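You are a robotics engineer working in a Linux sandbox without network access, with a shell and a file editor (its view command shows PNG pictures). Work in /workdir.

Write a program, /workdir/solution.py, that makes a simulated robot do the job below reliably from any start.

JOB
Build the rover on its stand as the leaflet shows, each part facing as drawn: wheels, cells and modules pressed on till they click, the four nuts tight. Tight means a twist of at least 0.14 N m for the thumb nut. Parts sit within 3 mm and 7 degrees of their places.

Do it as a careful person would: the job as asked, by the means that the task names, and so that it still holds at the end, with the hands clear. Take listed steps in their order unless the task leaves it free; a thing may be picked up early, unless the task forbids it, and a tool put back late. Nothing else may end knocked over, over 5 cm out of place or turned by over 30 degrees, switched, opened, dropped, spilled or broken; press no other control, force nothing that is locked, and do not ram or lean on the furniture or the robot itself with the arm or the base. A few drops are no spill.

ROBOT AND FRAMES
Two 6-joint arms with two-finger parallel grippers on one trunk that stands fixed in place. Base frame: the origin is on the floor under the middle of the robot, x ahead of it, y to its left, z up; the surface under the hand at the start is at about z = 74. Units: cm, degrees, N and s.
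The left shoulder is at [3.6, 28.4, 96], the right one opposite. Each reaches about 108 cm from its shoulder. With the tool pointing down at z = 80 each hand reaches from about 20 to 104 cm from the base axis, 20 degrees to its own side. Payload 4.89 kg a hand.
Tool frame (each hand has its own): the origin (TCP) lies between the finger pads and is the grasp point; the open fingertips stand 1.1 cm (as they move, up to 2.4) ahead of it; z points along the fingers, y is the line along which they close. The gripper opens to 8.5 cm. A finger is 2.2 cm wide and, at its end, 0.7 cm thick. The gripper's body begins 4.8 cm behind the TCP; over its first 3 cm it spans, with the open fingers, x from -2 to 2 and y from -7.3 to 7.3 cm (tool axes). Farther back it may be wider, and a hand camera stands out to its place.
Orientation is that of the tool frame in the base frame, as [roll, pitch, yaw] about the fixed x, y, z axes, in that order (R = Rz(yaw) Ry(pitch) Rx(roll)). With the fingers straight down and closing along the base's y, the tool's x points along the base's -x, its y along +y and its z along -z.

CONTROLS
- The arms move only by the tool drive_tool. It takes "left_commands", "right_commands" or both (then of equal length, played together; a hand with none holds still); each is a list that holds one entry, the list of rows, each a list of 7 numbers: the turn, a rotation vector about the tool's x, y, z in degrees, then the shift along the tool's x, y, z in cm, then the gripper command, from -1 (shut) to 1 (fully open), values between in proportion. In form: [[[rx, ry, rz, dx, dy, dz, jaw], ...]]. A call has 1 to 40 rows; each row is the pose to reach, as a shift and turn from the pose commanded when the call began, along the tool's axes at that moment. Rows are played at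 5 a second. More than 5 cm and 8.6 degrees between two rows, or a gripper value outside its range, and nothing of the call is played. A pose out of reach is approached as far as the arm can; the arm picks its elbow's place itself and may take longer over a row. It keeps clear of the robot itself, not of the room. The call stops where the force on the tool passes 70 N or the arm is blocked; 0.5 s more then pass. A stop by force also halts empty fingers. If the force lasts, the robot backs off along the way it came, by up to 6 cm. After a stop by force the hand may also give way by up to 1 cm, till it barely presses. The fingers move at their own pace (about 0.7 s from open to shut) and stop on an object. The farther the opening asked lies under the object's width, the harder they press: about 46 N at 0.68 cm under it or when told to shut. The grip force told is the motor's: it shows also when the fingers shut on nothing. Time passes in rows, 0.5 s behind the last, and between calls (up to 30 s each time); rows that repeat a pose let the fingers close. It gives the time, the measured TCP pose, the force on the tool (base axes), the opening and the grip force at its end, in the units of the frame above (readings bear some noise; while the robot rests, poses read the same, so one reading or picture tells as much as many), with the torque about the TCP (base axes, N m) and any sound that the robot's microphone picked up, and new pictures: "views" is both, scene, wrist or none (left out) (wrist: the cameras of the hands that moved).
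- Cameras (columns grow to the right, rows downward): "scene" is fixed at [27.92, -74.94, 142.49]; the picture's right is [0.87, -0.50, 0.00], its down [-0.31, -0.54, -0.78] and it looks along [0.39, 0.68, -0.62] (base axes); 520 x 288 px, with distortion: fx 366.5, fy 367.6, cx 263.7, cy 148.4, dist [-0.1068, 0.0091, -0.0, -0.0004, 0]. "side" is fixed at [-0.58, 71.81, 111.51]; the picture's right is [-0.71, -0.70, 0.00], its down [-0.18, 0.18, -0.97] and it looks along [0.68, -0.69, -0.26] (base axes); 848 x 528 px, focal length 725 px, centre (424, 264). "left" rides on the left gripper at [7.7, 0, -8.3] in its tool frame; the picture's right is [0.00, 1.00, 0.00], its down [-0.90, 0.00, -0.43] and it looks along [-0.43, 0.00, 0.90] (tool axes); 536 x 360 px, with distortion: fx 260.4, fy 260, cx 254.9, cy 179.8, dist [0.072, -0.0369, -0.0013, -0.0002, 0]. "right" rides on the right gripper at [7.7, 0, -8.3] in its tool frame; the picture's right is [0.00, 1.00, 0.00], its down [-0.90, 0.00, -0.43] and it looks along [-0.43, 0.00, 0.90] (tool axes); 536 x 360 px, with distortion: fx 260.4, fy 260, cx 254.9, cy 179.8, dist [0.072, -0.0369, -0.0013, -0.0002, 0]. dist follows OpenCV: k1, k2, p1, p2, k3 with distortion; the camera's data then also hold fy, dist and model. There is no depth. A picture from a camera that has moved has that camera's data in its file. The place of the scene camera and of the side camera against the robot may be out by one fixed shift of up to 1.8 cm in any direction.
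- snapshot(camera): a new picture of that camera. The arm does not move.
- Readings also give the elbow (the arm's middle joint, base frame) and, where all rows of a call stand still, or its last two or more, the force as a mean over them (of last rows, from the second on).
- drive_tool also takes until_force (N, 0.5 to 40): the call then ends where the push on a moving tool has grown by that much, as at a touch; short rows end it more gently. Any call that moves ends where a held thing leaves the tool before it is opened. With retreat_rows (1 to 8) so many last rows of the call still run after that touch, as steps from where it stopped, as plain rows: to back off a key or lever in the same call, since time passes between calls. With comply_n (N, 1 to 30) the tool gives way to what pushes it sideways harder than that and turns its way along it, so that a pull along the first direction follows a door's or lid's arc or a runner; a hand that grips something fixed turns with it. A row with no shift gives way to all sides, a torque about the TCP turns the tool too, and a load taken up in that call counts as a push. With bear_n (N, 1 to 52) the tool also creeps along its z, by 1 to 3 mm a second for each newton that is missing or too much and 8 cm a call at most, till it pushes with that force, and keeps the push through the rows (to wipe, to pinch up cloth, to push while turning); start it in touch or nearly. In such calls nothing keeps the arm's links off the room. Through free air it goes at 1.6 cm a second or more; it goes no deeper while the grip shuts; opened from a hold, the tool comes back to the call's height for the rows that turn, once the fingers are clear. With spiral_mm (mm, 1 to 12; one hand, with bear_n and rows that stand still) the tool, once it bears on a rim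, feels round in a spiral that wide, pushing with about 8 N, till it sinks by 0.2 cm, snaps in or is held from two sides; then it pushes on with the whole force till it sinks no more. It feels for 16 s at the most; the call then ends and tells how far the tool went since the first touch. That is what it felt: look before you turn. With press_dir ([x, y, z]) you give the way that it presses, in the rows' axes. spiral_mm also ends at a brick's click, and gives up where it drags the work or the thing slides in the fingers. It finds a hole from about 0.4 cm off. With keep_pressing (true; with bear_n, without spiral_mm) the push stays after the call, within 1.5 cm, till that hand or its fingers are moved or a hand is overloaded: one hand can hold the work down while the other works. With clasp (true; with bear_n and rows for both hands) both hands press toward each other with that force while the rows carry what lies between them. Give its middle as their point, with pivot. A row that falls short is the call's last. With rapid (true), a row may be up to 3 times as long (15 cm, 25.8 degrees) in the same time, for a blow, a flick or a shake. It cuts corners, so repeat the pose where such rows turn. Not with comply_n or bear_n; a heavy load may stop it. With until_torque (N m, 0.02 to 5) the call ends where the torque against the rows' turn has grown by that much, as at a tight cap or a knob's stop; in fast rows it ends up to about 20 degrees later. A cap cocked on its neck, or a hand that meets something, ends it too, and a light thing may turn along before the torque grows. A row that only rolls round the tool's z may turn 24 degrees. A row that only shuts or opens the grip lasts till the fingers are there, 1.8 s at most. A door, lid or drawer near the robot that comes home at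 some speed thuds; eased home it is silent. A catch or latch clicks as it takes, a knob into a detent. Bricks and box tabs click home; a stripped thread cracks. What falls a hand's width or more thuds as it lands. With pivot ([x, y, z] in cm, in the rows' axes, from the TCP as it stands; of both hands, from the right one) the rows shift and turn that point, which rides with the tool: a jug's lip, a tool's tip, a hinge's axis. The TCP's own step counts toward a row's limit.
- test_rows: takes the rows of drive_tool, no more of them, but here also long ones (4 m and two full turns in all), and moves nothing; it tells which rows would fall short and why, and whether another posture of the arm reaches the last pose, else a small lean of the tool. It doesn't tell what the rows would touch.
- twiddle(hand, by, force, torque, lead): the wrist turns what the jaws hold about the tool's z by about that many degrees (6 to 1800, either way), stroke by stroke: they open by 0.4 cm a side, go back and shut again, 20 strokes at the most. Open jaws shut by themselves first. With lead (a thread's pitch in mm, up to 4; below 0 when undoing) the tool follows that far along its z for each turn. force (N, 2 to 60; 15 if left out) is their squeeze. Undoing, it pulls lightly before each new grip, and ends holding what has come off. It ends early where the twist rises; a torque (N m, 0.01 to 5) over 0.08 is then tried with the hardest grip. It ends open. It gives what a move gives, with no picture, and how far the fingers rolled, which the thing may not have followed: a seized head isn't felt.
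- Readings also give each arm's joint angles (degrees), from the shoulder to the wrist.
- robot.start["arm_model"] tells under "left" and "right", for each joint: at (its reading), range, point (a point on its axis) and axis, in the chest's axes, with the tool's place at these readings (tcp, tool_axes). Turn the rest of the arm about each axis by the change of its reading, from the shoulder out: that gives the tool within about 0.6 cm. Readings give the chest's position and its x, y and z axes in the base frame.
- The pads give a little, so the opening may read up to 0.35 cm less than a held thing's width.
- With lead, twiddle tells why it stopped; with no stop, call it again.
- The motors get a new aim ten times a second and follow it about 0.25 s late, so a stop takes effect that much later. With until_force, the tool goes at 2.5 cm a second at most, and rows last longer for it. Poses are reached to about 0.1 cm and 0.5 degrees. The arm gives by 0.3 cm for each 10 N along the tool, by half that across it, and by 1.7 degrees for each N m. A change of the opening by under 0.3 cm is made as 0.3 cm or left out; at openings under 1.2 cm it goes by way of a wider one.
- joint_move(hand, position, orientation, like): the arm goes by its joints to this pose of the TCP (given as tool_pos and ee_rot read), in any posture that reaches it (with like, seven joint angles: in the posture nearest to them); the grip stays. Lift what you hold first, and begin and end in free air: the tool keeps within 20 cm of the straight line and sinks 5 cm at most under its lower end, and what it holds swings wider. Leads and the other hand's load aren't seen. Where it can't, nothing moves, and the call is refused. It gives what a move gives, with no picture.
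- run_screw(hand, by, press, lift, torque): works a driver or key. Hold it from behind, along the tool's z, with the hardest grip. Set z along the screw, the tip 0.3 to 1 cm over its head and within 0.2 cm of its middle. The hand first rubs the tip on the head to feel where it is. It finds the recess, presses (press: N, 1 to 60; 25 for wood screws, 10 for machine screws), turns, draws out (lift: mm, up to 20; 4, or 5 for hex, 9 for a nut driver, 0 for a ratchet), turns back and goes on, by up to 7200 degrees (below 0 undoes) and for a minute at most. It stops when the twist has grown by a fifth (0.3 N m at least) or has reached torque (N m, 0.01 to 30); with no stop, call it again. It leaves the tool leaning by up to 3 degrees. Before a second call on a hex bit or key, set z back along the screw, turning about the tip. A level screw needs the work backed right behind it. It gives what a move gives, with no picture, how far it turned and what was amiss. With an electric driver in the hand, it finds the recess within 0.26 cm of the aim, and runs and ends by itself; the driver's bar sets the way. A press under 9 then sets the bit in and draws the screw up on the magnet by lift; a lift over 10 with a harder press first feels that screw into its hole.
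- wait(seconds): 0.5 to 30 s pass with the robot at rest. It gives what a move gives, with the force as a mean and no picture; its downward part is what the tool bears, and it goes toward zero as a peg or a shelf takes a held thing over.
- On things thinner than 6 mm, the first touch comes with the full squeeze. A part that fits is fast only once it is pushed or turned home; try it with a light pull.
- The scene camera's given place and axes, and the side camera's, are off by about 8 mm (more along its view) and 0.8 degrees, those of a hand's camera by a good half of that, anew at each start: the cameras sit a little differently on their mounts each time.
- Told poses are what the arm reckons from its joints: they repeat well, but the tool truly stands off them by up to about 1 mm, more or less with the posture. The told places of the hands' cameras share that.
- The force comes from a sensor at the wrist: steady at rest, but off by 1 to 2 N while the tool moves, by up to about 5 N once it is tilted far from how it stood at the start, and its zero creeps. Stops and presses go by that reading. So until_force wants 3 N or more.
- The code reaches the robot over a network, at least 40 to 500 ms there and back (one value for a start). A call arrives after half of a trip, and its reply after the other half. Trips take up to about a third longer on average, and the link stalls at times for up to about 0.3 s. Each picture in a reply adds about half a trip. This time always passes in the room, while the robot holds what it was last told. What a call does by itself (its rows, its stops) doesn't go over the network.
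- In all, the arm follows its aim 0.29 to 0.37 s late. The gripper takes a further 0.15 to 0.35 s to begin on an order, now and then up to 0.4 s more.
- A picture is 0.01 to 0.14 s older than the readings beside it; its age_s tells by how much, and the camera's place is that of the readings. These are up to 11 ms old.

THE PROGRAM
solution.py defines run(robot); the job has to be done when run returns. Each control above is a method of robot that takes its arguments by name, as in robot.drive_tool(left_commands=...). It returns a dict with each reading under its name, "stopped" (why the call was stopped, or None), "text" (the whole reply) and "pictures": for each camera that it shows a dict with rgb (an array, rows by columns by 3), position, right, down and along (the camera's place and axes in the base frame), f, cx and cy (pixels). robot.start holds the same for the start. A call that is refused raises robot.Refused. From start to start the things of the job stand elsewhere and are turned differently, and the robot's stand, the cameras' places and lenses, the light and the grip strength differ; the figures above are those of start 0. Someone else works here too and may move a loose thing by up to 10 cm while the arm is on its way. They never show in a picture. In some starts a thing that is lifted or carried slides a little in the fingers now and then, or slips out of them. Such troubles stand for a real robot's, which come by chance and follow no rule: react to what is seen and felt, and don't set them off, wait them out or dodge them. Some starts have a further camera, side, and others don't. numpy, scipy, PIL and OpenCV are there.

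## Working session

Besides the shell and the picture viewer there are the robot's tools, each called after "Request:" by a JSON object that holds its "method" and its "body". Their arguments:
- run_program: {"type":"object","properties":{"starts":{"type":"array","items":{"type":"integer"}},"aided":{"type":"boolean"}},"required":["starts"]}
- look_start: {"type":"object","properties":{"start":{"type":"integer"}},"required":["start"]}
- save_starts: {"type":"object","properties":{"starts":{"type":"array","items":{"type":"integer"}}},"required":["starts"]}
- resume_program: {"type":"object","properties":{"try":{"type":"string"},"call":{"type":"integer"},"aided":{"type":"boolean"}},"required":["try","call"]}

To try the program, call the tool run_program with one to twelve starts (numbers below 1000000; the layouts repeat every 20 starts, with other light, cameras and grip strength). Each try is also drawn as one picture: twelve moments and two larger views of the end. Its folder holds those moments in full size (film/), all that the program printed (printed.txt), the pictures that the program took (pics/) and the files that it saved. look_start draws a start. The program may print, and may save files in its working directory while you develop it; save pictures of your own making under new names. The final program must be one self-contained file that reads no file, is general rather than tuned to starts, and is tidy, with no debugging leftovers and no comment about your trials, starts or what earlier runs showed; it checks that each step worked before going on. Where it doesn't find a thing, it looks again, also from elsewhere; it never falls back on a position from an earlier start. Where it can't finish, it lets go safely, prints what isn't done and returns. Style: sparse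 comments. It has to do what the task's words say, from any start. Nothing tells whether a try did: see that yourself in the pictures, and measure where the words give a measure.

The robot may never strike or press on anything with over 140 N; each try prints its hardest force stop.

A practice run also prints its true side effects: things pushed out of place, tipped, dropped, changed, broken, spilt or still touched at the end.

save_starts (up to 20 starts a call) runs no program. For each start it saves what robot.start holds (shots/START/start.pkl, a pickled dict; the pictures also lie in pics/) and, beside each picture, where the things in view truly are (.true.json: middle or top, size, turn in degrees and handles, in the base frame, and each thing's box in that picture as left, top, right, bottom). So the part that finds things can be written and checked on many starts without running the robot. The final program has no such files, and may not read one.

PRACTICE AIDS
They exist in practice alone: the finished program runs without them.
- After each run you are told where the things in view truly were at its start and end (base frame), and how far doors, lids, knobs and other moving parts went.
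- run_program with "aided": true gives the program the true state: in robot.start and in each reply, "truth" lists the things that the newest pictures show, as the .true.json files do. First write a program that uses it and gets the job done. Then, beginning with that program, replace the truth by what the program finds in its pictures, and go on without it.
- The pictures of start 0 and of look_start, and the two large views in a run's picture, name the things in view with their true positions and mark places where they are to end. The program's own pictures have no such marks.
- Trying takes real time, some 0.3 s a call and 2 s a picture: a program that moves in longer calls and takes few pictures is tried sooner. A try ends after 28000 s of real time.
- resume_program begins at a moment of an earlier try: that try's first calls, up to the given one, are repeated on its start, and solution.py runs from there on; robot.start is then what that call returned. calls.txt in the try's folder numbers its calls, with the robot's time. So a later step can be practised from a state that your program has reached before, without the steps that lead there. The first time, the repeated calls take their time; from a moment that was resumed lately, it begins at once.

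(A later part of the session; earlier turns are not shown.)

```bash
cd /workdir; cat src/c_models.py src/f_world.py
```

```text
# The stand's frame: origin on the table under the chassis' middle, the motors toward +x.
# A part's frame has the stand's axes when the part is in its place (the left one of a pair).
FLOOR, DECK_TOP = 2.6, 6.6
STUDS = ((8.4, 4.6), (8.4, -4.6), (-8.2, 4.0), (-8.2, -4.0))
STUD_TOP = 7.55
CELL_ROWS = (-2.4, -5.6)
HOLDER_TOP = 1.2


def chassis_prims():
    def up(height):
        return FLOOR, FLOOR + height

    prims = plate('red', 9.5, 6.0, 1.1, (FLOOR - 0.4, FLOOR))
    for x, y in STUDS:
        prims += rod('red', 0.27, x, y, (FLOOR, 5.7)) + rod('steel', 0.29, x, y, (5.7, 7.2)) + rod('steel', 0.19, x, y, (7.2, STUD_TOP))
    for s in (-1, 1):
        prims += walls('red', (0.28, 6.92), (s * 3.58, s * 5.63), up(0.7), 0.31)
        prims += box('red', (0.2, 2.8), (s * 3.27, s * 3.58), up(2.0))
        for xs in ((0.2, 1.1), (1.9, 2.8)):
            prims += box('red', xs, (s * 5.63, s * 5.94), up(2.0))
        for x in CELL_ROWS:
            prims += box('yellow' if s < 0 else 'black', both(0.9, x), (s * 3.35, s * 3.8), up(1.7))
            for k in (-1, 1):
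                prims += box('black', (x + k * 0.98, x + k * 1.25), (s * 2.23, s * 2.88), up(1.1))
    for x in CELL_ROWS:
        prims += box('black', both(0.6, x), both(3.35), up(0.14))
    return prims


def trays_shape():
    """The stand, the module holder, the cell rack and the wheel chocks."""
    prims = box('wood', (-4.2, 10.2), (-26.3, -12.7), (0, HOLDER_TOP)) + box('wood', (-6.17, 2.23), (14.65, 23.45), (0, 0.35))
    prims += box('wood', (-3.0, 9.0), both(3.2), (0, FLOOR - 0.4))
    for x in (2.0, 6.2):
        prims += rod('steel', 0.29, x, 0, (FLOOR - 0.4, FLOOR + 0.8))
    for x, y, half_x, half_y in ((7.2, -17.3, 0.35, 1.85), (-0.6, -23.7, 0.45, 0.45), (-0.6, -16.9, 0.3, 0.75), (7.2, -23.9, 0.3, 0.85)):
        prims += box('black', both(half_x, x), both(half_y, y), both(0.01, HOLDER_TOP))
    for x, y in itertools.product((-5.23, -3.37, -0.63, 1.23), (16.45, 21.65)):
        prims += box('black', both(0.17, x), both(0.37, y), (0.35, 0.7))
    for y in (-23.5, 23.5):
        prims += box('wood', (-17.2, -10.8), both(2.2, y), (0, 0.4))
        for x in (-15.7, -11.9):
            prims += box('black', both(0.2, x), both(1.0, y), (0.4, 1.1))
    return Shape.of(prims)


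TRAYS = trays_shape()
LEAN = spin(Y, 24.5)
LEAFLET = Shape.of(box('white', (0, 0.3), both(21.1), (0, 29.8))).at(LEAN)
EASEL = Shape.union([Shape.of(box('white', (-0.15, 0.5), both(21.4), (-0.3, 30))).at(LEAN), Shape.of(box('grey', (0, 14), both(21.5), (0, 0.4)))])


def fingertip(opening):
    """How far the fingertips stand ahead of the TCP."""
    return np.sqrt(5.75 ** 2 - (opening / 2 - 0.55) ** 2) - 3.35


def finger_shape(opening, closed=None):
    """The fingers and their links in the tool frame; with closed, all that they sweep in closing so far."""
    inner = opening if closed is None else closed
    tip, back = max(fingertip(opening), fingertip(inner)), fingertip(opening)
    prims = []
    for s in (-1, 1):
        for half_x, outer, zs in ((1.1, 0.7, (back - 3.8, tip)), (1.1, 1.25, (back - 3.8, tip - 0.65)),
                                  (1.5, 2.4, (back - 4.6, tip - 3.75)), (1.95, 4.0, (back - 7.5, tip - 4.35))):
            prims += box('black', both(half_x), (s * inner / 2, s * min(opening / 2 + outer, 7.5)), zs)
    return Shape.of(prims)


HAND_BODY = Shape.of(box('black', both(2.2), both(4.3), (-10, -4.7)) + box('black', both(2.2), both(7.5), (-10, -5.5))
                     + rod('black', 4.3, 0, 0, (-31, -8.8)) + box('black', (-6.1, 0), both(2.5), (-13, -8.0))
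                     + box('black', (0, 10.5), both(2.0), (-13.2, -7.8)))


def turns(axis, count):
    return [spin(axis, 360 * k / count) for k in range(count)]


TWINS = {'deck': [spin(Z, 180)], 'board': [spin(Z, 180)], 'motor': turns(X, 4)[1:], 'nut': [shift(0, 0, 1.27) @ spin(X, 180)]}
STEADY = {'wheel': [Y, -Y, Z], 'cell': [X], 'sonar': [X, -X], 'radio': [X, Z], 'motor': [Z, -Z, Y], 'nut': [Z, X], 'spacer': [Z, X],
          'driver': [(-0.985, 0, 0.17), Z, -Z]}


class Kind:
    """A sort of part.

    same: turns that leave it alike; keys: the colours to look for;
    grips: (closing axis, width, middle of the gripped faces, their half sizes) in its frame.
    """

    def __init__(self, name, count, prims, keys, same, grips, axis=None):
        self.name, self.count, self.shape, self.same, self.grips, self.axis = name, count, Shape.of(prims), same, grips, axis
        self.keys = [MATERIALS.index(key) for key in keys]
        self.skin = self.shape.skin({'deck': 0.5, 'chassis': 0.3}.get(name, 0.25))
        self.middle = self.skin.mean(0)
        self.radius = np.linalg.norm(self.skin - self.middle, axis=1).max()
        self.key_middle = self.skin[self.shape[np.isin(self.shape.material, self.keys)].distance(self.skin) < 0.02].mean(0)
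        self.key_height = {'wheel': 3.0, 'spacer': 2.4, 'deck': 1.8, 'motor': 1.6}.get(name, 1.2)
        self.asides = (0, -0.4, 0.4) if name in ('sonar', 'radio', 'driver', 'motor') else (0,)
        self.twins, self.steady = TWINS.get(name, []), [swing(np.array(up), Z) for up in STEADY.get(name, [Z])]
        self.least_patch = {'wheel': 2.5, 'driver': 0.3, 'nut': 0.6, 'spacer': 0.4}.get(name, 1.0)

    def squared(self, pose):
        """A round part's pose, turned about its axis so that its x lies level."""
        if self.axis is None:
            return pose
        axis = pose[:3, :3] @ self.axis
        level = unit(np.cross(axis, Z)) if abs(axis[2]) < 0.98 else unit(X - axis[0] * axis)
        return pose @ spin(self.axis, np.degrees(np.arctan2(np.cross(pose[:3, 0], level) @ axis, pose[:3, 0] @ level)))

    def turn_between(self, pose, others):
        """The least turn in degrees from one pose to each of the others."""
        traces = np.einsum('sij,...ij->s...', (pose @ np.array(self.same))[:, :3, :3], others[..., :3, :3])
        return np.degrees(np.arccos(np.clip((traces.max(0) - 1) / 2, -1, 1)))


def deck_prims():
    prims = plate('deck', 9.5, 5.8, 1.1, (-0.4, 0)) + box('orange', both(0.45), both(2.5), (0, 2.37))
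    for x, y, half_x, half_y in ((4.8, 0, 0.35, 1.85), (-4.2, 3.0, 0.45, 0.45), (-7.6, 0, 0.3, 0.76)):
        prims += walls('white', both(half_x, x), both(half_y, y), (0, 0.8), 0.3)
    for x, y in STUDS:
        prims += rod('black', 0.35, x, y, both(0.01))
    return prims


def board_prims():
    top = 0.96
    return (box('pcb', both(2.1), both(2.7), (0.8, top)) + box('black', both(1.98), both(2.58), (0, 0.8))
            + box('black', both(0.28), both(1.78), (-0.7, 0)) + walls('white', both(0.28, 0.6), both(0.82, 0.9), (top, top + 0.7), 0.31)
            + box('black', (-0.4, 0.9), (-2.1, -0.8), (top, top + 0.15)) + box('steel', (-2.05, -1.3), (0.82, 1.98), (top, top + 0.37))
            + rod('steel', 0.3, -1.4, -1.0, (top, top + 0.5)) + rod('steel', 0.3, -1.4, -1.9, (top, top + 0.5)))


def driver_prims():
    prims = (box('red', both(0.9), both(1.3), (0.6, 0.78)) + box('black', both(0.8), both(1.2), (0, 0.6))
             + box('black', both(0.23), both(0.78), (-0.58, 0)) + box('grey', both(0.7), both(0.8), (0.78, 0.98)))
    for y in np.linspace(-0.72, 0.72, 5):
        prims += box('grey', both(0.7), both(0.08, y), (0.98, 1.7))
    return prims + box('black', both(0.66), both(0.7), (0.98, 1.66))


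ONE = [np.eye(4)]
KINDS = {kind.name: kind for kind in (
    Kind('chassis', 1, chassis_prims(), ('red',), ONE, []),
    Kind('deck', 1, deck_prims(), ('orange',), ONE, [(X, 0.9, (0, 0, 1.4), (0, 2.5, 0.95))]),
    Kind('wheel', 2, rod('black', 2.77, 0, both(0.95), 0) + rod('brass', 2.17, 0, both(0.96), 0)
         + rod('brass', 0.58, 0, (-1.13, 0), 0) + rod('black', 0.25, 0, (-1.14, 0), 0),
         ('black', 'brass'), turns(Y, 24), [(X, 5.6, (0, 0, 0), (0, 1.0, 0.9))], Y),
    Kind('cell', 2, rod('purple', 0.88, 0, (-2.21, 3.21), 0) + rod('yellow', 0.88, 0, (-3.13, -2.21), 0),
         ('purple',), turns(Y, 24), [(X, 1.8, (0, 0, 0), (0, 1.1, 0.45))], Y),
    Kind('sonar', 1, box('blue', (-0.1, 0.58), both(2.19), (0.6, 2.78)) + box('black', both(0.58), both(1.1), (0, 0.6))
         + box('black', both(0.23), both(0.7), (-0.68, 0)) + rod('steel', 0.8, (-1.2, -0.1), 1.1, 1.7) + rod('steel', 0.8, (-1.2, -0.1), -1.1, 1.7),
         ('blue',), ONE, [(Y, 4.4, (0.24, 0, 1.7), (0.3, 0, 1.05))]),
    Kind('radio', 1, box('teal', both(0.97), both(0.97), (0, 1.58)) + box('black', both(0.39), both(0.39), (-0.68, 0))
         + rod('brass', 0.3, 0, 0, (1.58, 2.0)) + rod('black', 0.27, 0, 0, (2.0, 4.45)),
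         ('teal',), turns(Z, 4), [(X, 2.0, (0, 0, 0.8), (0, 0.9, 0.7))]),
    Kind('board', 1, board_prims(), ('pcb',), ONE, [(X, 4.2, (0, 0, 0.6), (0, 1.1, 0.35)), (Y, 5.4, (0, 0, 0.6), (1.1, 0, 0.35))]),
    Kind('motor', 2, box('grey', (-3.28, 0.92), both(1.0), both(1.12)) + rod('steel', 0.93, (0.92, 2.83), 0, 0)
         + rod('black', 0.93, (2.83, 3.24), 0, 0) + rod('brass', 0.26, -2.1, (1.0, 2.55), 0),
         ('grey',), ONE, [(Y, 2.0, (0.2, 0, 0), (0.7, 0, 1.1)), (X, 6.5, (0, 0, 0), (0, 0.8, 0.8))]),
    Kind('nut', 4, rod('brass', 1.055, 0, 0, (0.37, 1.27)) + rod('brass', 0.7, 0, 0, (0, 0.37)) + rod('black', 0.36, 0, 0, (-0.01, 1.28)),
         ('brass',), turns(Z, 24), [(X, 2.2, (0, 0, 0.8), (0, 0.15, 0.45))], Z),
    Kind('spacer', 4, rod('white', 0.69, 0, 0, both(1.79)) + rod('black', 0.33, 0, 0, both(1.8)),
         ('white',), [a @ b for a in turns(X, 2) for b in turns(Z, 24)], [(X, 1.4, (0, 0, 0), (0, 0.1, 1.7))], Z),
    Kind('driver', 1, driver_prims(), ('black', 'red'), turns(Z, 2),
         [(Y, 2.6, (0, 0, 0.45), (0.8, 0, 0.33)), (X, 1.8, (0, 0, 0.45), (0, 1.1, 0.33))]))}
CHASSIS = KINDS['chassis'].shape


def placed(x, y, z, turn=np.eye(4)):
    return shift(x, y, z) @ turn


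# For each step: the part, how deep it goes in, what makes it fast, what it sits on, and its places.
PLUG = 0.7
STEPS = (('motor', 2.0, None, 'chassis', [placed(3.6, 4.6, 3.76), placed(3.6, -4.6, 3.76, spin(X, 180))]),
         ('wheel', 0.95, 'click', 'chassis', [placed(1.5, 7.35, 3.76), placed(1.5, -7.35, 3.76, spin(Z, 180))]),
         ('cell', 1.6, 'click', 'chassis', [placed(x, 0, 3.74) for x in CELL_ROWS]),
         ('spacer', STUD_TOP - FLOOR, None, 'chassis', [placed(x, y, FLOOR + 1.8) for x, y in STUDS]),
         ('deck', STUD_TOP - DECK_TOP + 0.4, None, 'chassis', [placed(0, 0, DECK_TOP)]),
         ('nut', STUD_TOP - DECK_TOP, 'thread', 'chassis', [placed(x, y, DECK_TOP) for x, y in STUDS]),
         ('board', PLUG, 'click', 'deck', [placed(4.8, 0, 0.8)]),
         ('driver', 0.6, 'click', 'board', [placed(0.6, 0.9, 1.66)]),
         ('sonar', PLUG, 'click', 'deck', [placed(-7.6, 0, 0.8)]),
         ('radio', PLUG, 'click', 'deck', [placed(-4.2, 3.0, 0.8)]))
WIDE_SLOT = (7.2, -17.3)
SLOTS = {'board': [WIDE_SLOT], 'radio': [(-0.6, -23.7)], 'sonar': [WIDE_SLOT, (-0.6, -16.9)], 'driver': [WIDE_SLOT, (7.2, -23.9)]}


# ---------------------------------------------------------------- the bench as the robot knows it

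class Part:
    def __init__(self, kind, pose):
        self.kind, self.pose = kind, pose
        self.views, self.stays_free = {}, False

    @property
    def shape(self):
        return self.kind.shape.at(self.pose)

    @property
    def skin(self):
        return apply(self.pose, self.kind.skin)

    @property
    def middle(self):
        return apply(self.pose, self.kind.middle)


class Place(Part):
    """Where a part is to be put: it goes in by the depth, and is made fast by a click or a thread, or not at all."""

    def __init__(self, kind, pose, depth=0.0, fastening=None, host=None, cost=0.0):
        super().__init__(kind, pose)
        self.depth, self.fastening, self.host, self.cost = depth, fastening, host, cost
        self.out = pose[:3, 1] if depth and kind.name == 'wheel' else Z
        self.most_tilt = 3 if fastening == 'thread' else 20 if fastening and kind.name in SLOTS else 63
        self.least_gap = -0.15 if depth and kind.name == 'cell' else 0.08
        self.catch = {'wheel': 0.5, 'cell': 0.9}.get(kind.name, depth + 0.25) if fastening == 'click' else -np.inf

    def nearest(self, pose):
        """Of the poses that look alike in this place, the one nearest to the given one."""
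        return min((self.pose @ same for same in self.kind.same), key=lambda own: gap(own, pose)[1])

    def misfit(self, pose):
        """By how many cm and degrees a part in this pose is off."""
        kind = self.kind
        if kind.axis is None:
            return gap(self.nearest(pose), pose)
        return gap(self.pose, pose)[0], angle(self.nearest(pose)[:3, :3] @ kind.axis, pose[:3, :3] @ kind.axis)

    def blockers(self, bench, but=None):
        """The loose parts that lie where this one has to pass."""
        swept = Shape.union([self.shape.at(shift(self.out * rise)) for rise in np.linspace(0, self.depth + 1, 4)])
        return [part for part in bench.loose if part is not but and np.linalg.norm(part.middle - self.middle) < 20
                and swept.distance(part.skin[::3]).min() < 0.35]


class Step:
    """One part of the leaflet."""

    def __init__(self, name, depth, fastening, host, pose):
        self.kind, self.depth, self.fastening, self.host, self.pose = KINDS[name], depth, fastening, KINDS[host], pose

    def seat(self, bench):
        host = next(part for part in bench.built if part.kind is self.host)
        return Place(self.kind, host.pose @ self.pose, self.depth, self.fastening, host)


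STAGES = [[Step(*step, pose) for pose in poses] for *step, poses in STEPS]
ORDER = [step for stage in STAGES for step in stage]


def table_votes(views, points):
    """For each point: in how many views it has the table's colour, and in how many it is seen."""
    votes, seen = np.zeros((2, *points.shape[:-1]))
    for view in views:
        height, width = view.image.shape[:2]
        cells = np.indices((height // 8 + 1, width // 8 + 1))
        hidden = view.hand().cast(view.pose[:3, 3], view.rays(cells.reshape(2, -1).T[:, ::-1] * 8 + 4))[1] >= 0
        hidden = cv2.dilate(hidden.reshape(cells.shape[1:]).astype(np.uint8), np.ones((3, 3))) > 0
        pixels = view.project(points)
        inside = view.contains(pixels, 2)
        column, row = np.moveaxis((pixels * inside[..., None] + 0.5).astype(int), -1, 0)
        inside &= ~hidden[row // 8, column // 8]
        votes += inside & (LIKELIHOOD[colour_bins(view), 0] > 0)[row, column]
        seen += inside
    return votes, seen


def find_rim(views):
    """Opposite corners of the table top."""
    cells = np.stack(np.meshgrid(np.arange(10.0, 130), np.arange(-100.0, 100), [TABLE], indexing='ij'), -1)[:, :, 0]
    votes, seen = table_votes(views, cells)
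    top = cv2.morphologyEx((votes > 0.4 * seen).astype(np.uint8), cv2.MORPH_OPEN, np.ones((5, 5)))
    _, labels, stats, _ = cv2.connectedComponentsWithStats(cv2.morphologyEx(top, cv2.MORPH_CLOSE, np.ones((5, 5))))
    spots = cells[labels == 1 + stats[1:, 4].argmax(), :2]
    return np.percentile(spots, 0.3, axis=0), np.percentile(spots, 99.7, axis=0)


def find_leaflet(views, stand):
    """The leaflet's pose: where the table shows just outside its border but not inside."""
    def border(inset):
        sides = [(0, s * (21.1 - inset), z) for s in (-1, 1) for z in np.arange(1.5, 9)]
        return apply(LEAN, [(0, y, inset) for y in np.linspace(-19, 19, 20)] + sides)

    grid = itertools.product(np.arange(10, 32), np.arange(-18, 19, 1.5), np.arange(-15, 16, 3))
    poses = np.array([stand @ shift(x, y, 0) @ spin(Z, yaw) for x, y, yaw in grid])
    probes = np.einsum('nij,skj->nski', poses[:, :3, :3], np.stack([border(-1.2), border(1.2)])) + poses[:, None, None, :3, 3]
    votes, seen = table_votes(views, probes)
    best = poses[(votes.sum(2) / (seen.sum(2) + 1) @ (1, -1)).argmax()]
    return fit(LEAFLET, best, views, [CHASSIS.at(stand)], stiffness((0.01, 0.01, 9), (3, 3, 0.01)), ROUGH)[0]


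def bore_shows(wheel, view):
    """Whether the wheel's face that is turned to the camera has the dark bore in its middle."""
    side, around = np.sign((view.pose - wheel)[:3, 3] @ wheel[:3, 1]), np.pi * spaced(12, 1)
    circle = np.c_[np.cos(around), 0 * around, np.sin(around)]
    middles = np.array([(x, 1.13 * side, z) for x, z in itertools.product(0.24 * spaced(9, 1), repeat=2)])
    probes = apply(wheel, middles[:, None] + np.vstack([0.08 * circle, 0.42 * circle]))
    light = cv2.remap(view.image[..., :2].sum(2), view.project(probes).astype(np.float32), None, cv2.INTER_LINEAR)
    log('bore', side, (np.percentile(light[:, 12:], 20, axis=1) / light[:, :12].mean(1)).max())
    return np.any(np.percentile(light[:, 12:], 20, axis=1) > 1.35 * light[:, :12].mean(1))


def nearest(backdrops, point):
    """The four closest views that show the point."""
    showing = [backdrop for backdrop in backdrops if backdrop.gain(point[None], 0)[1][0]]
    return sorted(showing, key=lambda backdrop: np.linalg.norm(backdrop.eye - point))[:4]


class Bench:
    """The stand, the parts built in and the loose ones."""

    def __init__(self, stand, views):
        self.stand, self.built, self.loose, self.failed = stand, [Part(KINDS['chassis'], stand)], [], []
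        self.rim, self.leaflet = find_rim(views), EASEL.at(find_leaflet(views, stand))
        self.leaflet_skin, self.ground = self.leaflet.skin(1.0), self.survey_ground()

    def fixtures(self, without=None):
        return Shape.union([TRAYS.at(self.stand), *(part.shape for part in self.built if part is not without)])

    def survey_ground(self):
        return Ground(self.stand, [TRAYS.at(self.stand), self.fixtures()])

    def scenery(self, without=None):
        return [self.fixtures(without), self.leaflet, *(part.shape for part in self.loose if part is not without)]

    def outlook(self, kind):
        """The bench without loose parts, with the rover as it will be when the last part of this kind is due."""
        later = copy.copy(self)
        later.built, later.loose = self.built[:1], []
        for step in ORDER[:max(i for i, step in enumerate(ORDER) if step.kind is kind)]:
            later.built.append(step.seat(later))
        return later

    def wanted(self, kind):
        return kind.count - sum(part.kind is kind for part in self.built + self.loose)

    def missing(self):
        return sum(self.wanted(kind) for kind in KINDS.values())

    def sharpen(self, part, views, passes=ROUGH[2:] + FINE):
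        """Refines a loose part's pose on the edges in the views; returns the share of edges found."""
        pose, support = fit(part.kind.shape, part.pose, views, self.scenery(part), stiffness(5, (0.3, 0.3, 0.15)), passes, sizing=0.01)
        part.pose = part.kind.squared(pose)
        return support

    def level(self, part, views):
        """Refines the pose once more, square on the table if the part lies nearly so."""
        kind, pose, belief = part.kind, part.pose, stiffness(5, 0.2)
        up = pose[2, :3]
        if kind.axis is None:
            square = np.sign(up) * (np.abs(up) == np.abs(up).max())
        else:
            along = kind.axis * (up @ kind.axis)
            square = along if abs(up @ kind.axis) > 0.7 else up - along
        laid = moved(swing(pose[:3, :3] @ square, Z) @ pose, pose[:3, 3])
        in_slot = kind.name in SLOTS and up[2] > 0.9 and abs(pose[2, 3] - TABLE - HOLDER_TOP) < 0.25
        laid = shift(0, 0, TABLE + HOLDER_TOP - laid[2, 3] if in_slot else TABLE - apply(laid, kind.skin)[:, 2].min()) @ laid
        free, support = fit(kind.shape, pose, views, self.scenery(part), belief, sizing=0.01)
        part.pose = free
        if angle(up, square) < 6:
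            on_table = abs((laid - pose)[2, 3]) < 0.25
            laid = laid if on_table else moved(laid, pose[:3, 3])
            belief = stiffness((0.1, 0.1, 5), (0.2, 0.2, 0.03 if on_table else 0.2))
            laid, level_support = fit(kind.shape, laid, views, self.scenery(part), belief, sizing=0.01)
            part.pose = laid if level_support > 0.85 * support else free
        return support

    def realign(self, host, views, others):
        """Corrects the rover's pose, which has some play on the stand, by what the views show of the host."""
        shown = self.built if host is self.built[0] else [host]
        shape = Shape.union([part.shape for part in shown]).at(inverse(host.pose))
        scenery = [TRAYS.at(self.stand), *others, *(part.shape for part in self.built + self.loose if part not in shown)]
        pose, support = fit(shape, host.pose, views, scenery, stiffness((0.03, 0.03, 0.5), (0.1, 0.1, 0.01)), ROUGH[2:] + FINE, sizing=0.005)
        move = pose @ inverse(host.pose)
        log('realign', dtw(host.pose, pose), round(support, 2))
        for part in self.built:
            part.pose = move @ part.pose
        return move

    def decide(self, kind, poses, backdrops):
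        """The part in the best of the poses and their look-alikes, or None if none is borne out."""
        near = nearest(backdrops, apply(poses[0], kind.middle))
        options = []
        for pose in poses + [poses[0] @ twin for twin in kind.twins] if near else ():
            part = Part(kind, pose)
            support = self.sharpen(part, [backdrop.view for backdrop in near])
            evidence, area = proof(kind, part.pose, near)
            options.append((evidence * (0.4 + support), evidence / area, support, part))
        if options:
            _, quality, support, part = max(options, key=lambda option: option[0])
            part.rate = (quality, support, sorted([o[0] for o in options if kind.turn_between(part.pose, o[3].pose) > 30] + [0])[-1] / _)
            if quality > 0.5 and support > 0.25:
                return part
        return None

    def backdrops(self, views):
        fixtures = self.fixtures()
        return [Backdrop(view, fixtures, self.leaflet, self.rim) for view in views]

    def shows(self, part, views):
        """Whether the views bear out that the part lies so."""
        evidence, area = likeness(part.kind, part.pose[None], self.backdrops(views))
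        return evidence[0] > 0.5 * area[0]

    def update(self, views, hints=()):
        """Checks the loose parts that the views show, and takes in those that lie somewhere new; hints are likely parts."""
        backdrops = self.backdrops(views)

        def rate(kind, pose):
            evidence, area = (value[0] for value in likeness(kind, pose[None], backdrops))
            return evidence / max(area, 1e-6), area / sprites(kind)[2].mean(), evidence

        def admit(part):
            self.loose.append(part)
            for backdrop in backdrops:
                if backdrop.view.contains(backdrop.view.project(part.middle), -25 * part.kind.radius):
                    backdrop.paint(part.shape)
                    backdrop.explain()

        known, self.loose = sorted(self.loose, key=lambda part: -part.kind.radius), []
        for part in known:
            quality, glimpses, _ = rate(part.kind, part.pose)
            if glimpses < 0.5 or quality > 0.7:
                admit(part)
        for _ in range(2):
            found = [(kind, poses) for kind in KINDS.values() if self.wanted(kind) > 0
                     for poses in self.candidates(kind, backdrops, [part.pose for part in hints if part.kind is kind])]
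            while found:
                found = [(rate(kind, poses[0]), kind, poses) for kind, poses in found if self.wanted(kind) > 0]
                found = sorted(((evidence / (glimpses + 1), kind, poses) for (quality, glimpses, evidence), kind, poses in found
                                if quality > 0.5 and glimpses > 0.6), key=lambda entry: entry[0])
                found = [entry[1:] for entry in found]
                part = self.decide(*found.pop(), backdrops) if found else None
                if part:
                    admit(part)

    def candidates(self, kind, backdrops, known):
        seeds = sorted((seed for backdrop in backdrops for seed in backdrop.seeds(kind)), key=lambda seed: -seed[1])
        tried = []
        for seed, _ in seeds:
            if len(tried) < 14 and all(np.linalg.norm(seed - other) > 1.2 + kind.radius / 4 for other in tried):
                tried.append(seed)
                poses = search(kind, seed, nearest(backdrops, seed), self.ground, known)
                if poses:
                    yield poses
```

```bash
cd /workdir; cat src/g_arm.py dev/rec.py dev/lg.sh dev/sm.py dev/st.py; ls runs | tail -20
```

```text
# ---------------------------------------------------------------- arms

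DOWN = frame(np.diag([-1.0, 1.0, -1.0]))
CAMERA = frame(np.c_[Y, unit(np.array([-0.9, 0, -0.43])), unit(np.array([-0.43, 0, 0.9]))], (7.7, 0, -8.3))
WIDE = 8.5
SETTLING = inverse(stiffness(0.2, 0.05))


class Setback(Exception):
    """A step did not go as planned."""


def wrap(degrees):
    return (degrees + 180) % 360 - 180


def lean_and_heading(pose):
    lean = swing(-Z, pose[:3, 2])
    level = lean[:3, :3].T @ pose[:3, 1]
    return Rotation.from_matrix(lean[:3, :3]).as_rotvec(), np.degrees(np.arctan2(-level[0], level[1]))


def camera_aimed(target, distance, heading, tilt):
    """The tool pose whose camera looks at the target, tilted from straight down toward the heading."""
    tool = spin(Z, heading) @ spin(Y, 25.5 - tilt) @ DOWN
    camera = tool @ CAMERA
    return moved(tool, np.asarray(target) - distance * camera[:3, 2] - camera[:3, 3])


class Hand:
    """One arm: its reach, its moves and its camera."""

    def __init__(self, robot, name):
        self.robot, self.name, self.reply = robot, name, robot.start
        self.side = 1 if name == 'left' else -1
        self.mount, self.stand = np.eye(4), None
        self.park = moved(DOWN, (42, 58 * self.side, 108))
        self.aim, self.doubt, self.jaw = self.pose, SETTLING.copy(), min(WIDE, self.opening)
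        self.tare, self.clicked = np.zeros(3), False
        model = robot.start['arm_model'][name]
        chest = frame(np.array(robot.start['chest axes']).T, robot.start['chest position'])
        points, axes = apply(chest, model['point']), np.array(model['axis']) @ chest[:3, :3].T
        self.base, tool = points[0], self.pose
        self.wrist = (tool[:3, 3] - points[5]) @ tool[:3, 2]
        wrist = tool[:3, 3] - self.wrist * tool[:3, 2]
        self.offset = (wrist - self.base) @ axes[1]
        self.knuckle = np.linalg.norm(np.cross(wrist - points[4], axes[1]))
        self.links = [np.linalg.norm(np.cross(points[b] - points[a], axes[1])) for a, b in ((1, 3), (3, 4))]
        self.roll_sense, self.roll_zero = np.sign(axes[6] @ tool[:3, 2]), 0.0
        self.roll_zero = model['at'][6] - self.posture(tool)[1]

    def read(self, what):
        return np.array(self.reply[f'{self.name}_{what}'], float)

    @property
    def pose(self):
        return frame(Rotation.from_euler('xyz', self.read('ee_rot'), degrees=True).as_matrix(), self.read('tool_pos'))

    @property
    def opening(self):
        return float(self.read('opening'))

    @property
    def force(self):
        return self.read('force') - self.tare

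    def posture(self, tool):
        """For one tool pose or many: slack in the reach, the last joint's angle, and points along the wrist and forearm."""
        wrist = tool[..., :3, 3] - self.wrist * tool[..., :3, 2]
        flat = (wrist - self.base)[..., :2]
        distance = np.maximum(np.linalg.norm(flat, axis=-1), abs(self.offset) + 0.1)
        heading = np.arctan2(flat[..., 1], flat[..., 0]) - np.arcsin(self.offset / distance)
        across = np.stack([-np.sin(heading), np.cos(heading), 0 * heading], -1)
        ahead = unit(np.cross(tool[..., :3, 2], across))
        knuckle = wrist - self.knuckle * ahead
        chord = knuckle - self.offset * across - self.base
        length, (upper, fore) = np.linalg.norm(chord, axis=-1, keepdims=True), self.links
        along = (length ** 2 + upper ** 2 - fore ** 2) / (2 * length)
        elbow = self.base + unit(chord) * along + np.cross(unit(chord), across) * np.sqrt(np.maximum(upper ** 2 - along ** 2, 0))
        roll = np.degrees(np.arctan2((ahead * -tool[..., :3, 1]).sum(-1), (ahead * tool[..., :3, 0]).sum(-1)))
        links = np.concatenate([np.linspace(wrist, knuckle - 2 * ahead, 3), np.linspace(knuckle, self.base + chord, 3),
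                                np.linspace(self.base + chord, elbow, 5)])
        slack = np.minimum(upper + fore - 1.0 - length[..., 0], distance - 24)
        return slack, wrap(self.roll_zero + self.roll_sense * roll), links

    def reaches(self, tool):
        slack, roll, _ = self.posture(tool)
        return (slack > 0) & (np.abs(roll) < 166)

    def line(self, start, end, step=4.5):
        """Poses from start to end, turning the way round that the last joint allows."""
        (lean, heading), (last_lean, last_heading) = lean_and_heading(start), lean_and_heading(end)
        turn = wrap(last_heading - heading)
        for turn in (turn, turn - 360 * np.sign(turn)):
            swept = np.hypot(turn, np.degrees(np.linalg.norm(last_lean - lean)))
            count = int(np.ceil(max(gap(start, end)[0] / step, swept / min(7.5, 4 * step), 1)))
            poses = [frame(Rotation.from_rotvec(lean + t * (last_lean - lean)).as_matrix(), start[:3, 3] + t * (end - start)[:3, 3])
                     @ spin(Z, heading + t * turn) @ DOWN for t in np.arange(1, count + 1) / count]
            if np.abs(np.diff(self.posture(np.array([start] + poses))[1])).max() < 90:
                break
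        return poses

    def call(self, control, **arguments):
        try:
            self.reply = getattr(self.robot, control)(**arguments)
        except self.robot.Refused as refusal:
            raise Setback(f'a call was refused: {refusal}') from None
        self.clicked |= bool(re.search('heard:.*(snap|click)', self.reply['text']))
        return self.reply['stopped']

    def play(self, poses, jaw=None, **options):
        """Drives through the poses; returns whether a touch ended that, as until_force asks."""
        if jaw is not None:
            self.jaw = jaw
        command = float(np.clip(self.jaw / WIDE * 2 - 1, -1, 1))
        while poses:
            rows = []
            for pose in poses[:40]:
                twist = twist_between(np.eye(4), inverse(self.aim) @ pose)
                if rows and np.linalg.norm(twist[:3]) > 2.7:
                    break
                rows.append([*np.degrees(twist[:3]).tolist(), *twist[3:].tolist(), command])
            stopped = self.call('drive_tool', **{f'{self.name}_commands': [rows]}, **options)
            played, poses = poses[:len(rows)], poses[len(rows):]
            if 'as was asked' not in stopped if stopped else 'out of reach' in self.reply['text']:
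                self.forget_aim()
                raise Setback(f'the {self.name} hand {(stopped or "falls short").split(";")[0]}')
            if stopped:
                passed = [twisted(a, t * twist_between(a, b)) for a, b in zip([self.aim] + played, played) for t in np.linspace(0, 1, 9)]
                played = [min(passed, key=lambda pose: np.dot(gap(pose, self.pose), (1, 0.1)))]
                self.doubt += SETTLING
            lever = np.eye(6)
            lever[3:, :3] = np.cross((played[-1] - self.aim)[:3, 3], np.eye(3))
            self.aim, self.doubt = played[-1], lever @ self.doubt @ lever.T + SETTLING / 200
            if stopped:
                return True
        return False

    def forget_aim(self):
        self.aim, self.doubt = self.pose, 4 * SETTLING

    def follow(self, poses, **options):
        """Plays poses through free air. Rows count from the commanded pose, which isn't told: the readings correct its estimate."""
        touched = self.play(poses + poses[-1:], **options)
        if not touched:
            distance, turn = gap(self.aim, self.pose)
            if distance > 0.5 or turn > 2:
                self.doubt += inverse(stiffness(turn + 0.1, distance + 0.1))
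            gain = self.doubt @ inverse(self.doubt + SETTLING)
            self.aim, self.doubt = twisted(self.aim, gain @ twist_between(self.aim, self.pose)), self.doubt - gain @ self.doubt
        return touched

    def go(self, *waypoints, step=4.5, **options):
        legs = zip((self.aim, *waypoints), waypoints)
        return self.follow([pose for start, end in legs for pose in self.line(start, end, step)], **options)

    def push(self, end, step=0.15, **options):
        """A slow move that may touch."""
        return self.play(self.line(self.aim, end, step) + [end] * 2, **options)

    def grip(self, jaw):
        self.play([self.aim] * 4, jaw)
        return self.opening

    def ease(self, out):
        """Takes the push off."""
        self.push(shift(out * ((self.pose - self.aim)[:3, 3] @ out)) @ self.aim, step=0.4)

    def look(self):
        picture = self.robot.snapshot(camera=self.name)['pictures'][self.name]
        return View(picture, self.mount, self.pose, self.opening)


# ---- development recorder
import pickle as _pickle, time as _time, copyreg as _copyreg, io as _io, traceback as _tb
np.set_printoptions(precision=3, suppress=True, linewidth=190)
_N = {'views': 0, 'calls': 0, 't0': _time.time()}
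_LOG = open('log.txt', 'w', buffering=1)
def log(*a):
    print('[%d %.0fs]' % (_N['calls'], _time.time() - _N['t0']), *a, file=_LOG)
def show(p): return '%s %s' % (p[:3, 3].round(3), Rotation.from_matrix(p[:3, :3]).as_euler('xyz', degrees=True).round(2))
def dtw(a, b):
    t = twist_between(a, b); return 'd%s r%s' % (t[3:].round(3), np.degrees(t[:3]).round(2))
def _look(self):
    r = self.robot.snapshot(camera=self.name); picture = r['pictures'][self.name]; _N['calls'] += 1
    d = dict(picture); d['reading'] = {k: v for k, v in self.reply.items() if k not in ('pictures', 'arm_model')}; d['hand'] = self.name; d['mount'] = self.mount.copy()
    v = View(picture, self.mount, self.pose, self.opening); v.name = 'v%03d' % _N['views']; _N['views'] += 1
    _pickle.dump(d, open(v.name + '.pkl', 'wb')); log('look', self.name, v.name, np.round(np.array(r.get(self.name + '_tool_pos', [0, 0, 0])) - self.read('tool_pos'), 2), 'age', picture.get('age_s'))
    return v
Hand.look = _look
_call0 = Hand.call
def _call(self, control, **arguments):
    stopped = _call0(self, control, **arguments); r = self.reply; _N['calls'] += 1
    rows = arguments.get(self.name + '_commands'); opts = {k: v for k, v in arguments.items() if not k.endswith('_commands')}
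    extra = [l for l in r['text'].split('\n') if not any(l.startswith(p) for p in ('left_', 'right_', 't:', 'chest', 'left joints', 'right joints'))]
    log('  ', self.name[0], control, len(rows[0]) if rows else '', opts or '', 't%.0f' % r['t'], self.read('tool_pos'), 'F', self.read('force').round(1), 'T', self.read('wrist_torque').round(2), 'w', self.opening, 'g', self.read('grip_force'), ('| ' if extra else '') + ' | '.join(extra)[:400])
    return stopped
Hand.call = _call
class _P(_pickle.Pickler):
    def persistent_id(self, o):
        if isinstance(o, Kind): return 'kind:' + o.name
        if isinstance(o, Step): return 'step:%d' % ORDER.index(o)
        if o is _N.get('robot'): return 'robot'
        if isinstance(o, type) and globals().get(o.__name__) is o and o.__module__ == __name__: return 'class:' + o.__name__
class _U(_pickle.Unpickler):
    def persistent_load(self, i):
        return _N['robot'] if i == 'robot' else KINDS[i[5:]] if i.startswith('kind:') else ORDER[int(i[5:])] if i.startswith('step:') else globals()[i[6:]]
def save(state, tag=''):
    _P(open('state%04d.pk' % _N['calls'], 'wb')).dump((state, _N['calls'], _N['views'])); log('SAVED', _N['calls'], tag)
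def load(path):
    state, _N['calls'], _N['views'] = _U(open(path, 'rb')).load(); return state

def _checkpoint(w, tag):
    keep = [(p, 0, p.views) for p in w.bench.loose + w.bench.built]
    replies = [h.reply for h in w.hands]
    for p, _, _ in keep: p.views = {}
    for h in w.hands: h.reply = {k: v for k, v in h.reply.items() if k != 'pictures'}
    save(w, tag)
    for p, a, b in keep: p.views = b
    for h, r in zip(w.hands, replies): h.reply = r
_advance0 = Builder.advance
def _advance(self, steps):
    if _N.get('done') != len(self.done) or _N.get('setback'):
        _N['done'], _N['setback'] = len(self.done), False
        _checkpoint(self, '==== %d %s' % (len(self.done), steps[0].kind.name))
        if not self.done: log('FOUND', ' '.join(p.kind.name for p in self.bench.loose), 'missing', [k.name for k in KINDS.values() if self.bench.wanted(k)])
    try: _advance0(self, steps)
    except Setback: _N['setback'] = True; raise
Builder.advance = _advance
_run0 = run
def run(robot):
    _N['robot'] = robot
    try: _run0(robot)
    except BaseException: log(_tb.format_exc()); raise
    finally:
        import resource; log('END cpu %.0f rss %.0f' % (_time.process_time(), resource.getrusage(resource.RUSAGE_SELF).ru_maxrss / 1e3))
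#!/bin/bash
# lg.sh RUN [from] [to] [extra exclude regex]: compact log between two call numbers; A=1 shows the drive calls too
cd /workdir/runs; f=$(ls -d $1* | head -1)
X='drive_tool [0-9]+ +(\{.until_force.: [0-9]*\} )?t[^|]*$| look |SAVED'; [ -n "$A" ] && X='^$'
awk -v a=${2:-0} -v b=${3:-99999} '{n=substr($1,2)+0; if ($1 !~ /^\[/ || (n>=a && n<=b)) print}' $f/log.txt | sed 's/; the commanded pose now lies[^|]*got//; s/stopped in row \([0-9]*\) ([a-z]* hand): the force on the tool changed by as much as was asked/FORCESTOP\1/; s/  */ /g; s/\[ /[/g; s/ \]/]/g; s/ [0-9]*s\]/]/' | grep -vE "$X" | grep -vE "${4:-^$}" | cut -c1-${W:-220}
"""sm.py run:v run:v ... : show views upright from several runs"""
from off import *
import argparse
a=argparse.ArgumentParser(); a.add_argument('v',nargs='+'); a.add_argument('-r',type=float,default=130); a.add_argument('-c',type=float,nargs=2,default=(255,180)); a.add_argument('-s',type=int,default=400); a.add_argument('-n',type=int,default=4); n=a.parse_args()
ims=[]
for x in n.v:
    run,i=x.split(':'); d=glob.glob(f'/workdir/runs/{run}')[0]
    v=loadview(f'{d}/v{int(i):03d}.pkl'); s=n.s/2/n.r; M=np.array([[-s,0,n.s/2+s*n.c[0]],[0,-s,n.s/2+s*n.c[1]]]); im=cv2.warpAffine(bgr(v),M,(n.s,n.s),flags=cv2.INTER_CUBIC); cv2.putText(im,x,(4,14),0,.5,(0,255,255),1); ims.append(im)
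mont(ims,'/workdir/pics/m.png',n.n,1)
"""load a checkpoint offline"""
from off import *
import re
class _U(pickle.Unpickler):
    def persistent_load(self, i):
        return None if i == 'robot' else KINDS[i[5:]] if i.startswith('kind:') else ORDER[int(i[5:])] if i.startswith('step:') else globals()[i[6:]]
def state(d,call=None):
    d=glob.glob('/workdir/runs/'+d)[0] if not d.startswith('/') else d
    fs=[f for f in sorted(glob.glob(d+'/state*.pk')) if call is None or int(f[-7:-3])<=call]
    return _U(open(fs[-1],'rb')).load()[0]
def events(d,pat):
    """(call, line, previous view names) for matching log lines"""
    looks=[]
    for l in open(d+'/log.txt'):
        m=re.search(r'look \w+ (v\d+)',l)
        if m: looks.append(m.group(1))
        if re.search(pat,l): yield int(l[1:].split()[0]),l.rstrip(),list(looks)
def V(d,*names): return [loadview(f'{d}/{n}.pkl') for n in names]
018_start2
018_start3
018_start4
018_start5
019_start0
019_start1
019_start2
019_start3
019_start4
019_start5
019_start6
019_start7
020_start10
020_start11
020_start12
020_start13
020_start14
020_start15
020_start8
020_start9
```

```bash
cd /workdir; W=200 dev/lg.sh 020_start9 0 99999 'left -?[0-9]|realign|review|regrasp|at grasp|hold |bore|drive_tool' | tail -90
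```

```text
[396] r twiddle {'hand': 'right', 'by': 1500, 'force': 20, 'torque': 0.2, 'lead': 1.0} t964 [56.8 -6.15 83.66] F [0. -0.1 0.4] T [0.04 0.02 -0.01] w 3.25 g 0.1 | fingers rolled: 910.0 | strokes: 6
[396] twiddle d[-0.097 0.079 0.178] r[0.14 0.5 -149.6]
[397] r twiddle {'hand': 'right', 'by': 1500, 'force': 20, 'torque': 0.2, 'lead': 1.0} t999 [56.75 -6.04 83.61] F [0.1 -0.1 0.6] T [0.02 0.04 0.] w 3.25 g 0.0 | fingers rolled: 224.0 | strokes: 4 | st
[397] twiddle d[-0.147 0.189 0.128] r[0.67 0.71 39.3]
[403] CHECK nut d[0.032 -0.045 -0.027] r[-0.88 -0.09 0.03] [0.06 0.88] 0.59 True
[403] plan nut [56.973 -30.329 73.96] [-1.66 -0.74 0.02] right 0.47 [56.935 -30.244 76.872] [-178.59 1.14 165.02] -> [73.393 -6.521 83.482] [-179.95 -0.02 -164.61] seat
[407] inspected nut d[-0.044 0.059 0.047] r[1.65 0.73 -0.01] [56.929 -30.269 74.006] [-0.01 -0.01 0.] [2.65 0.66 0.81]
[407] plan nut [56.929 -30.269 74.006] [-0.01 -0.01 0.] right 0.39 [56.928 -30.269 76.92] [-179.99 0.01 -180.] -> [73.393 -6.521 83.482] [-179.95 -0.02 -164.61] seat
[419] r twiddle {'hand': 'right', 'by': 1500, 'force': 20, 'torque': 0.2, 'lead': 1.0} t1106 [73.35 -6.56 83.91] F [-0.1 -0.1 1.3] T [0.03 -0.01 -0.01] w 3.25 g 0.0 | fingers rolled: 1050.0 | strokes:
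[419] twiddle d[-0.038 -0.069 0.428] r[-0.42 0.94 -150.03]
[420] r twiddle {'hand': 'right', 'by': 1500, 'force': 20, 'torque': 0.2, 'lead': 1.0} t1169 [73.42 -6.56 83.71] F [-0.1 0. 1.1] T [0. 0.01 -0.01] w 3.25 g 0.1 | fingers rolled: 900.0 | strokes: 6
[420] twiddle d[0.032 -0.069 0.228] r[0.19 -0.12 -149.73]
[421] r twiddle {'hand': 'right', 'by': 1500, 'force': 20, 'torque': 0.2, 'lead': 1.0} t1204 [73.4 -6.62 83.7] F [0.1 -0.4 0.8] T [0.07 0.04 0.01] w 3.25 g 0.0 | fingers rolled: 199.0 | strokes: 4 | s
[421] twiddle d[0.012 -0.129 0.218] r[0.28 -0.18 -11.93]
[427] CHECK nut d[0.054 -0.005 -0.059] r[-0.14 -1.61 -0.02] [0.08 1.62] 0.52 True
[427] plan nut [55.903 -50.533 74.168] [-13.74 0. -21.82] right 0.76 [56.16 -49.89 76.998] [180. -13.74 -111.82] -> [56.705 2.007 83.476] [-179.95 -0.04 -150.04] seat
[431] inspected nut d[0.162 0.242 -0.165] r[13.56 -2.62 21.72] [56.065 -50.291 74.002] [-0.01 -0. 0.] [2.65 0.65 0.81]
[431] plan nut [56.065 -50.291 74.002] [-0.01 -0. 0.] right 0.39 [56.064 -50.291 76.916] [-179.99 0.01 150.] -> [56.705 2.007 83.476] [-179.95 -0.04 -150.04] seat
[443] r twiddle {'hand': 'right', 'by': 1500, 'force': 20, 'torque': 0.2, 'lead': 1.0} t1314 [56.69 1.96 83.87] F [0. 0. 0.5] T [0.02 0. 0.] w 3.27 g 0.1 | fingers rolled: 1050.0 | strokes: 7
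[443] twiddle d[-0.004 -0.08 0.395] r[-0.56 -1.04 -149.66]
[444] r twiddle {'hand': 'right', 'by': 1500, 'force': 20, 'torque': 0.2, 'lead': 1.0} t1378 [56.72 1.97 83.59] F [0.3 -0.4 0.8] T [0.08 0.05 0.] w 3.25 g 0.2 | fingers rolled: 900.0 | strokes: 6
[444] twiddle d[0.026 -0.07 0.115] r[-1.61 0.01 -149.46]
[445] r twiddle {'hand': 'right', 'by': 1500, 'force': 20, 'torque': 0.2, 'lead': 1.0} t1414 [56.74 2.01 83.61] F [0.3 -0.4 0.4] T [0.08 0.06 -0.01] w 3.33 g 0.1 | fingers rolled: 224.0 | strokes: 4 |
[445] twiddle d[0.046 -0.03 0.135] r[-0.06 1.09 35.23]
[451] CHECK nut d[0.008 -0.075 -0.045] r[-0.69 0.49 -0.01] [0.09 0.84] 0.54 True
[451] SETBACK no grip is free
[460] LOOKED; missing []
[465] inspected nut d[-0.029 0.037 0.017] r[0.58 0.49 -0.] [48.542 2.18 73.7] [-0. -0.01 0.] [2.62 0.58 0.98]
[477] l twiddle {'hand': 'left', 'by': 1500, 'force': 20, 'torque': 0.2, 'lead': 1.0} t1538 [73.46 2.67 84.04] F [0.1 0.2 -0.4] T [0.02 -0.01 0.03] w 1.27 g 43.6 | fingers rolled: 520.0 | strokes: 4 |
[477] twiddle d[0.028 0.01 0.569] r[-0.1 0.32 19.95]
[477] SETBACK it does not get tight
[487] LOOKED; missing []
[487] hemmed in nut [73.345 2.643 81.892] [178.89 -0.71 0.01] None
[487] SETBACK no grip is free
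[496] LOOKED; missing []
[496] hemmed in nut [73.348 2.648 81.915] [178.92 -0.24 0.] None
[496] SETBACK no grip is free
[505] LOOKED; missing []
[505] hemmed in nut [73.342 2.646 81.896] [179.05 -0.51 0.01] None
[505] SETBACK no grip is free
[514] LOOKED; missing []
[514] hemmed in nut [73.36 2.595 80.267] [-1.55 0.48 -0.01] <<run_path>.Part object at 0x7fbf5df52ac0>
[518] inspected nut d[-0.005 0.043 0.019] r[1.55 -0.48 0.01] [73.356 2.638 80.287] [0. -0. -0.] [2.42 0.59 0.94]
[518] hemmed in nut [73.356 2.638 80.287] [0. -0. -0.] <<run_path>.Part object at 0x7fbf5df53a10>
[535] inspected nut d[0. 0.002 1.399] r[179.85 -0. 0.15] [76.536 10.945 75.288] [180. -0.01 0.] [2.67 0.61 1.]
[535] SETBACK no grip is free
[545] LOOKED; missing []
[545] SETBACK no grip is free
[554] LOOKED; missing []
[558] inspected nut d[-0.048 0.004 0.028] r[0.16 1.08 -0.] [76.538 10.944 73.697] [0. -0. -0.] [2.68 0.65 0.97]
[570] l twiddle {'hand': 'left', 'by': 1500, 'force': 20, 'torque': 0.2, 'lead': 1.0} t1788 [73.54 2.69 84.09] F [0.1 -0.5 -0.6] T [-0.02 -0.1 0.03] w 1.4 g 44.0 | fingers rolled: 160.0 | strokes: 2 |
[570] twiddle d[0.089 0.055 0.619] r[0.13 0.61 20.08]
[570] SETBACK it does not get tight
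[580] LOOKED; missing []
[580] hemmed in nut [73.342 2.681 81.893] [178.63 -0.96 0.02] None
[580] SETBACK no grip is free
[589] LOOKED; missing []
[589] hemmed in nut [73.325 2.631 80.293] [-1.71 1.75 -0.05] <<run_path>.Part object at 0x7fbf5df53a10>
[593] inspected nut d[0.022 0.035 1.648] r[-178.27 0.04 2.72] [73.347 2.666 81.941] [-180. -0. -0.] [2.51 0.52 0.78]
[593] hemmed in nut [73.347 2.666 81.941] [-180. -0. -0.] None
[593] SETBACK no grip is free
[602] LOOKED; missing []
[602] hemmed in nut [73.354 2.687 81.9] [178.93 -0.39 0.01] None
[602] SETBACK no grip is free
[611] LOOKED; missing []
[611] hemmed in nut [73.358 2.682 81.889] [179.36 -0.38 0.] None
[611] SETBACK no grip is free
[620] LOOKED; missing []
[620] hemmed in nut [73.358 2.687 81.907] [178.55 0.14 -0.] None
[620] SETBACK no grip is free
[629] LOOKED; missing []
[629] hemmed in nut [73.359 2.672 81.869] [179.18 -0.43 0.01] None
[629] SETBACK no grip is free
[638] LOOKED; missing []
[638] hemmed in nut [73.344 2.661 80.281] [0.01 1.16 0.] <<run_path>.Part object at 0x7fbf5df53460>
[642] inspected nut d[0.022 0.007 -0.015] r[-0.01 -1.16 -0.] [73.366 2.669 80.266] [-0. -0. 0.] [2.57 0.6 0.89]
[642] hemmed in nut [73.366 2.669 80.266] [-0. -0. 0.] <<run_path>.Part object at 0x7fbf5df538c0>
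[659] inspected nut d[-0.008 -0.077 -0.266] r[-0.15 -0.04 0.] [76.579 10.902 73.679] [0. -0. -0.] [2.67 0.63 0.95]
[671] l twiddle {'hand': 'left', 'by': 1500, 'force': 20, 'torque': 0.2, 'lead': 1.0} t2075 [73.58 2.65 84.3] F [0.3 -0.1 0.1] T [0. 0.02 0.02] w 0.0 g 35.2 | fingers rolled: 160.0 | strokes: 2 | stop
[671] twiddle d[0.15 0.004 0.83] r[0.35 0.59 19.82]
[671] SETBACK it does not get tight
[681] LOOKED; missing []
[681] hemmed in nut [73.432 2.52 80.261] [-1.19 -0.09 0.] <<run_path>.Part object at 0x7fbf5df52ac0>
[685] inspected nut d[0.004 0.029 -0.013] r[1.19 0.09 -0.] [73.436 2.548 80.248] [-0. -0.01 0.] [2.48 0.57 0.92]
[685] hemmed in nut [73.436 2.548 80.248] [-0. -0.01 0.] <<run_path>.Part object at 0x7fbf5df53d20>
[702] inspected nut d[0.133 -0.025 -0.27] r[-0.05 0.01 -0.1] [76.66 10.981 73.674] [-0. 0. -0.] [2.67 0.6 0.96]
[714] l twiddle {'hand': 'left', 'by': 1500, 'force': 20, 'torque': 0.2, 'lead': 1.0} t2183 [73.51 2.66 84.09] F [-0.2 0.4 0.2] T [-0.04 -0.01 0.03] w 1.4 g 43.6 | fingers rolled: 160.0 | strokes: 2 |
[714] twiddle d[0.017 0.051 0.621] r[-0.15 0.54 20.26]
[714] SETBACK it does not get tight
[719] END cpu 165 rss 290
```

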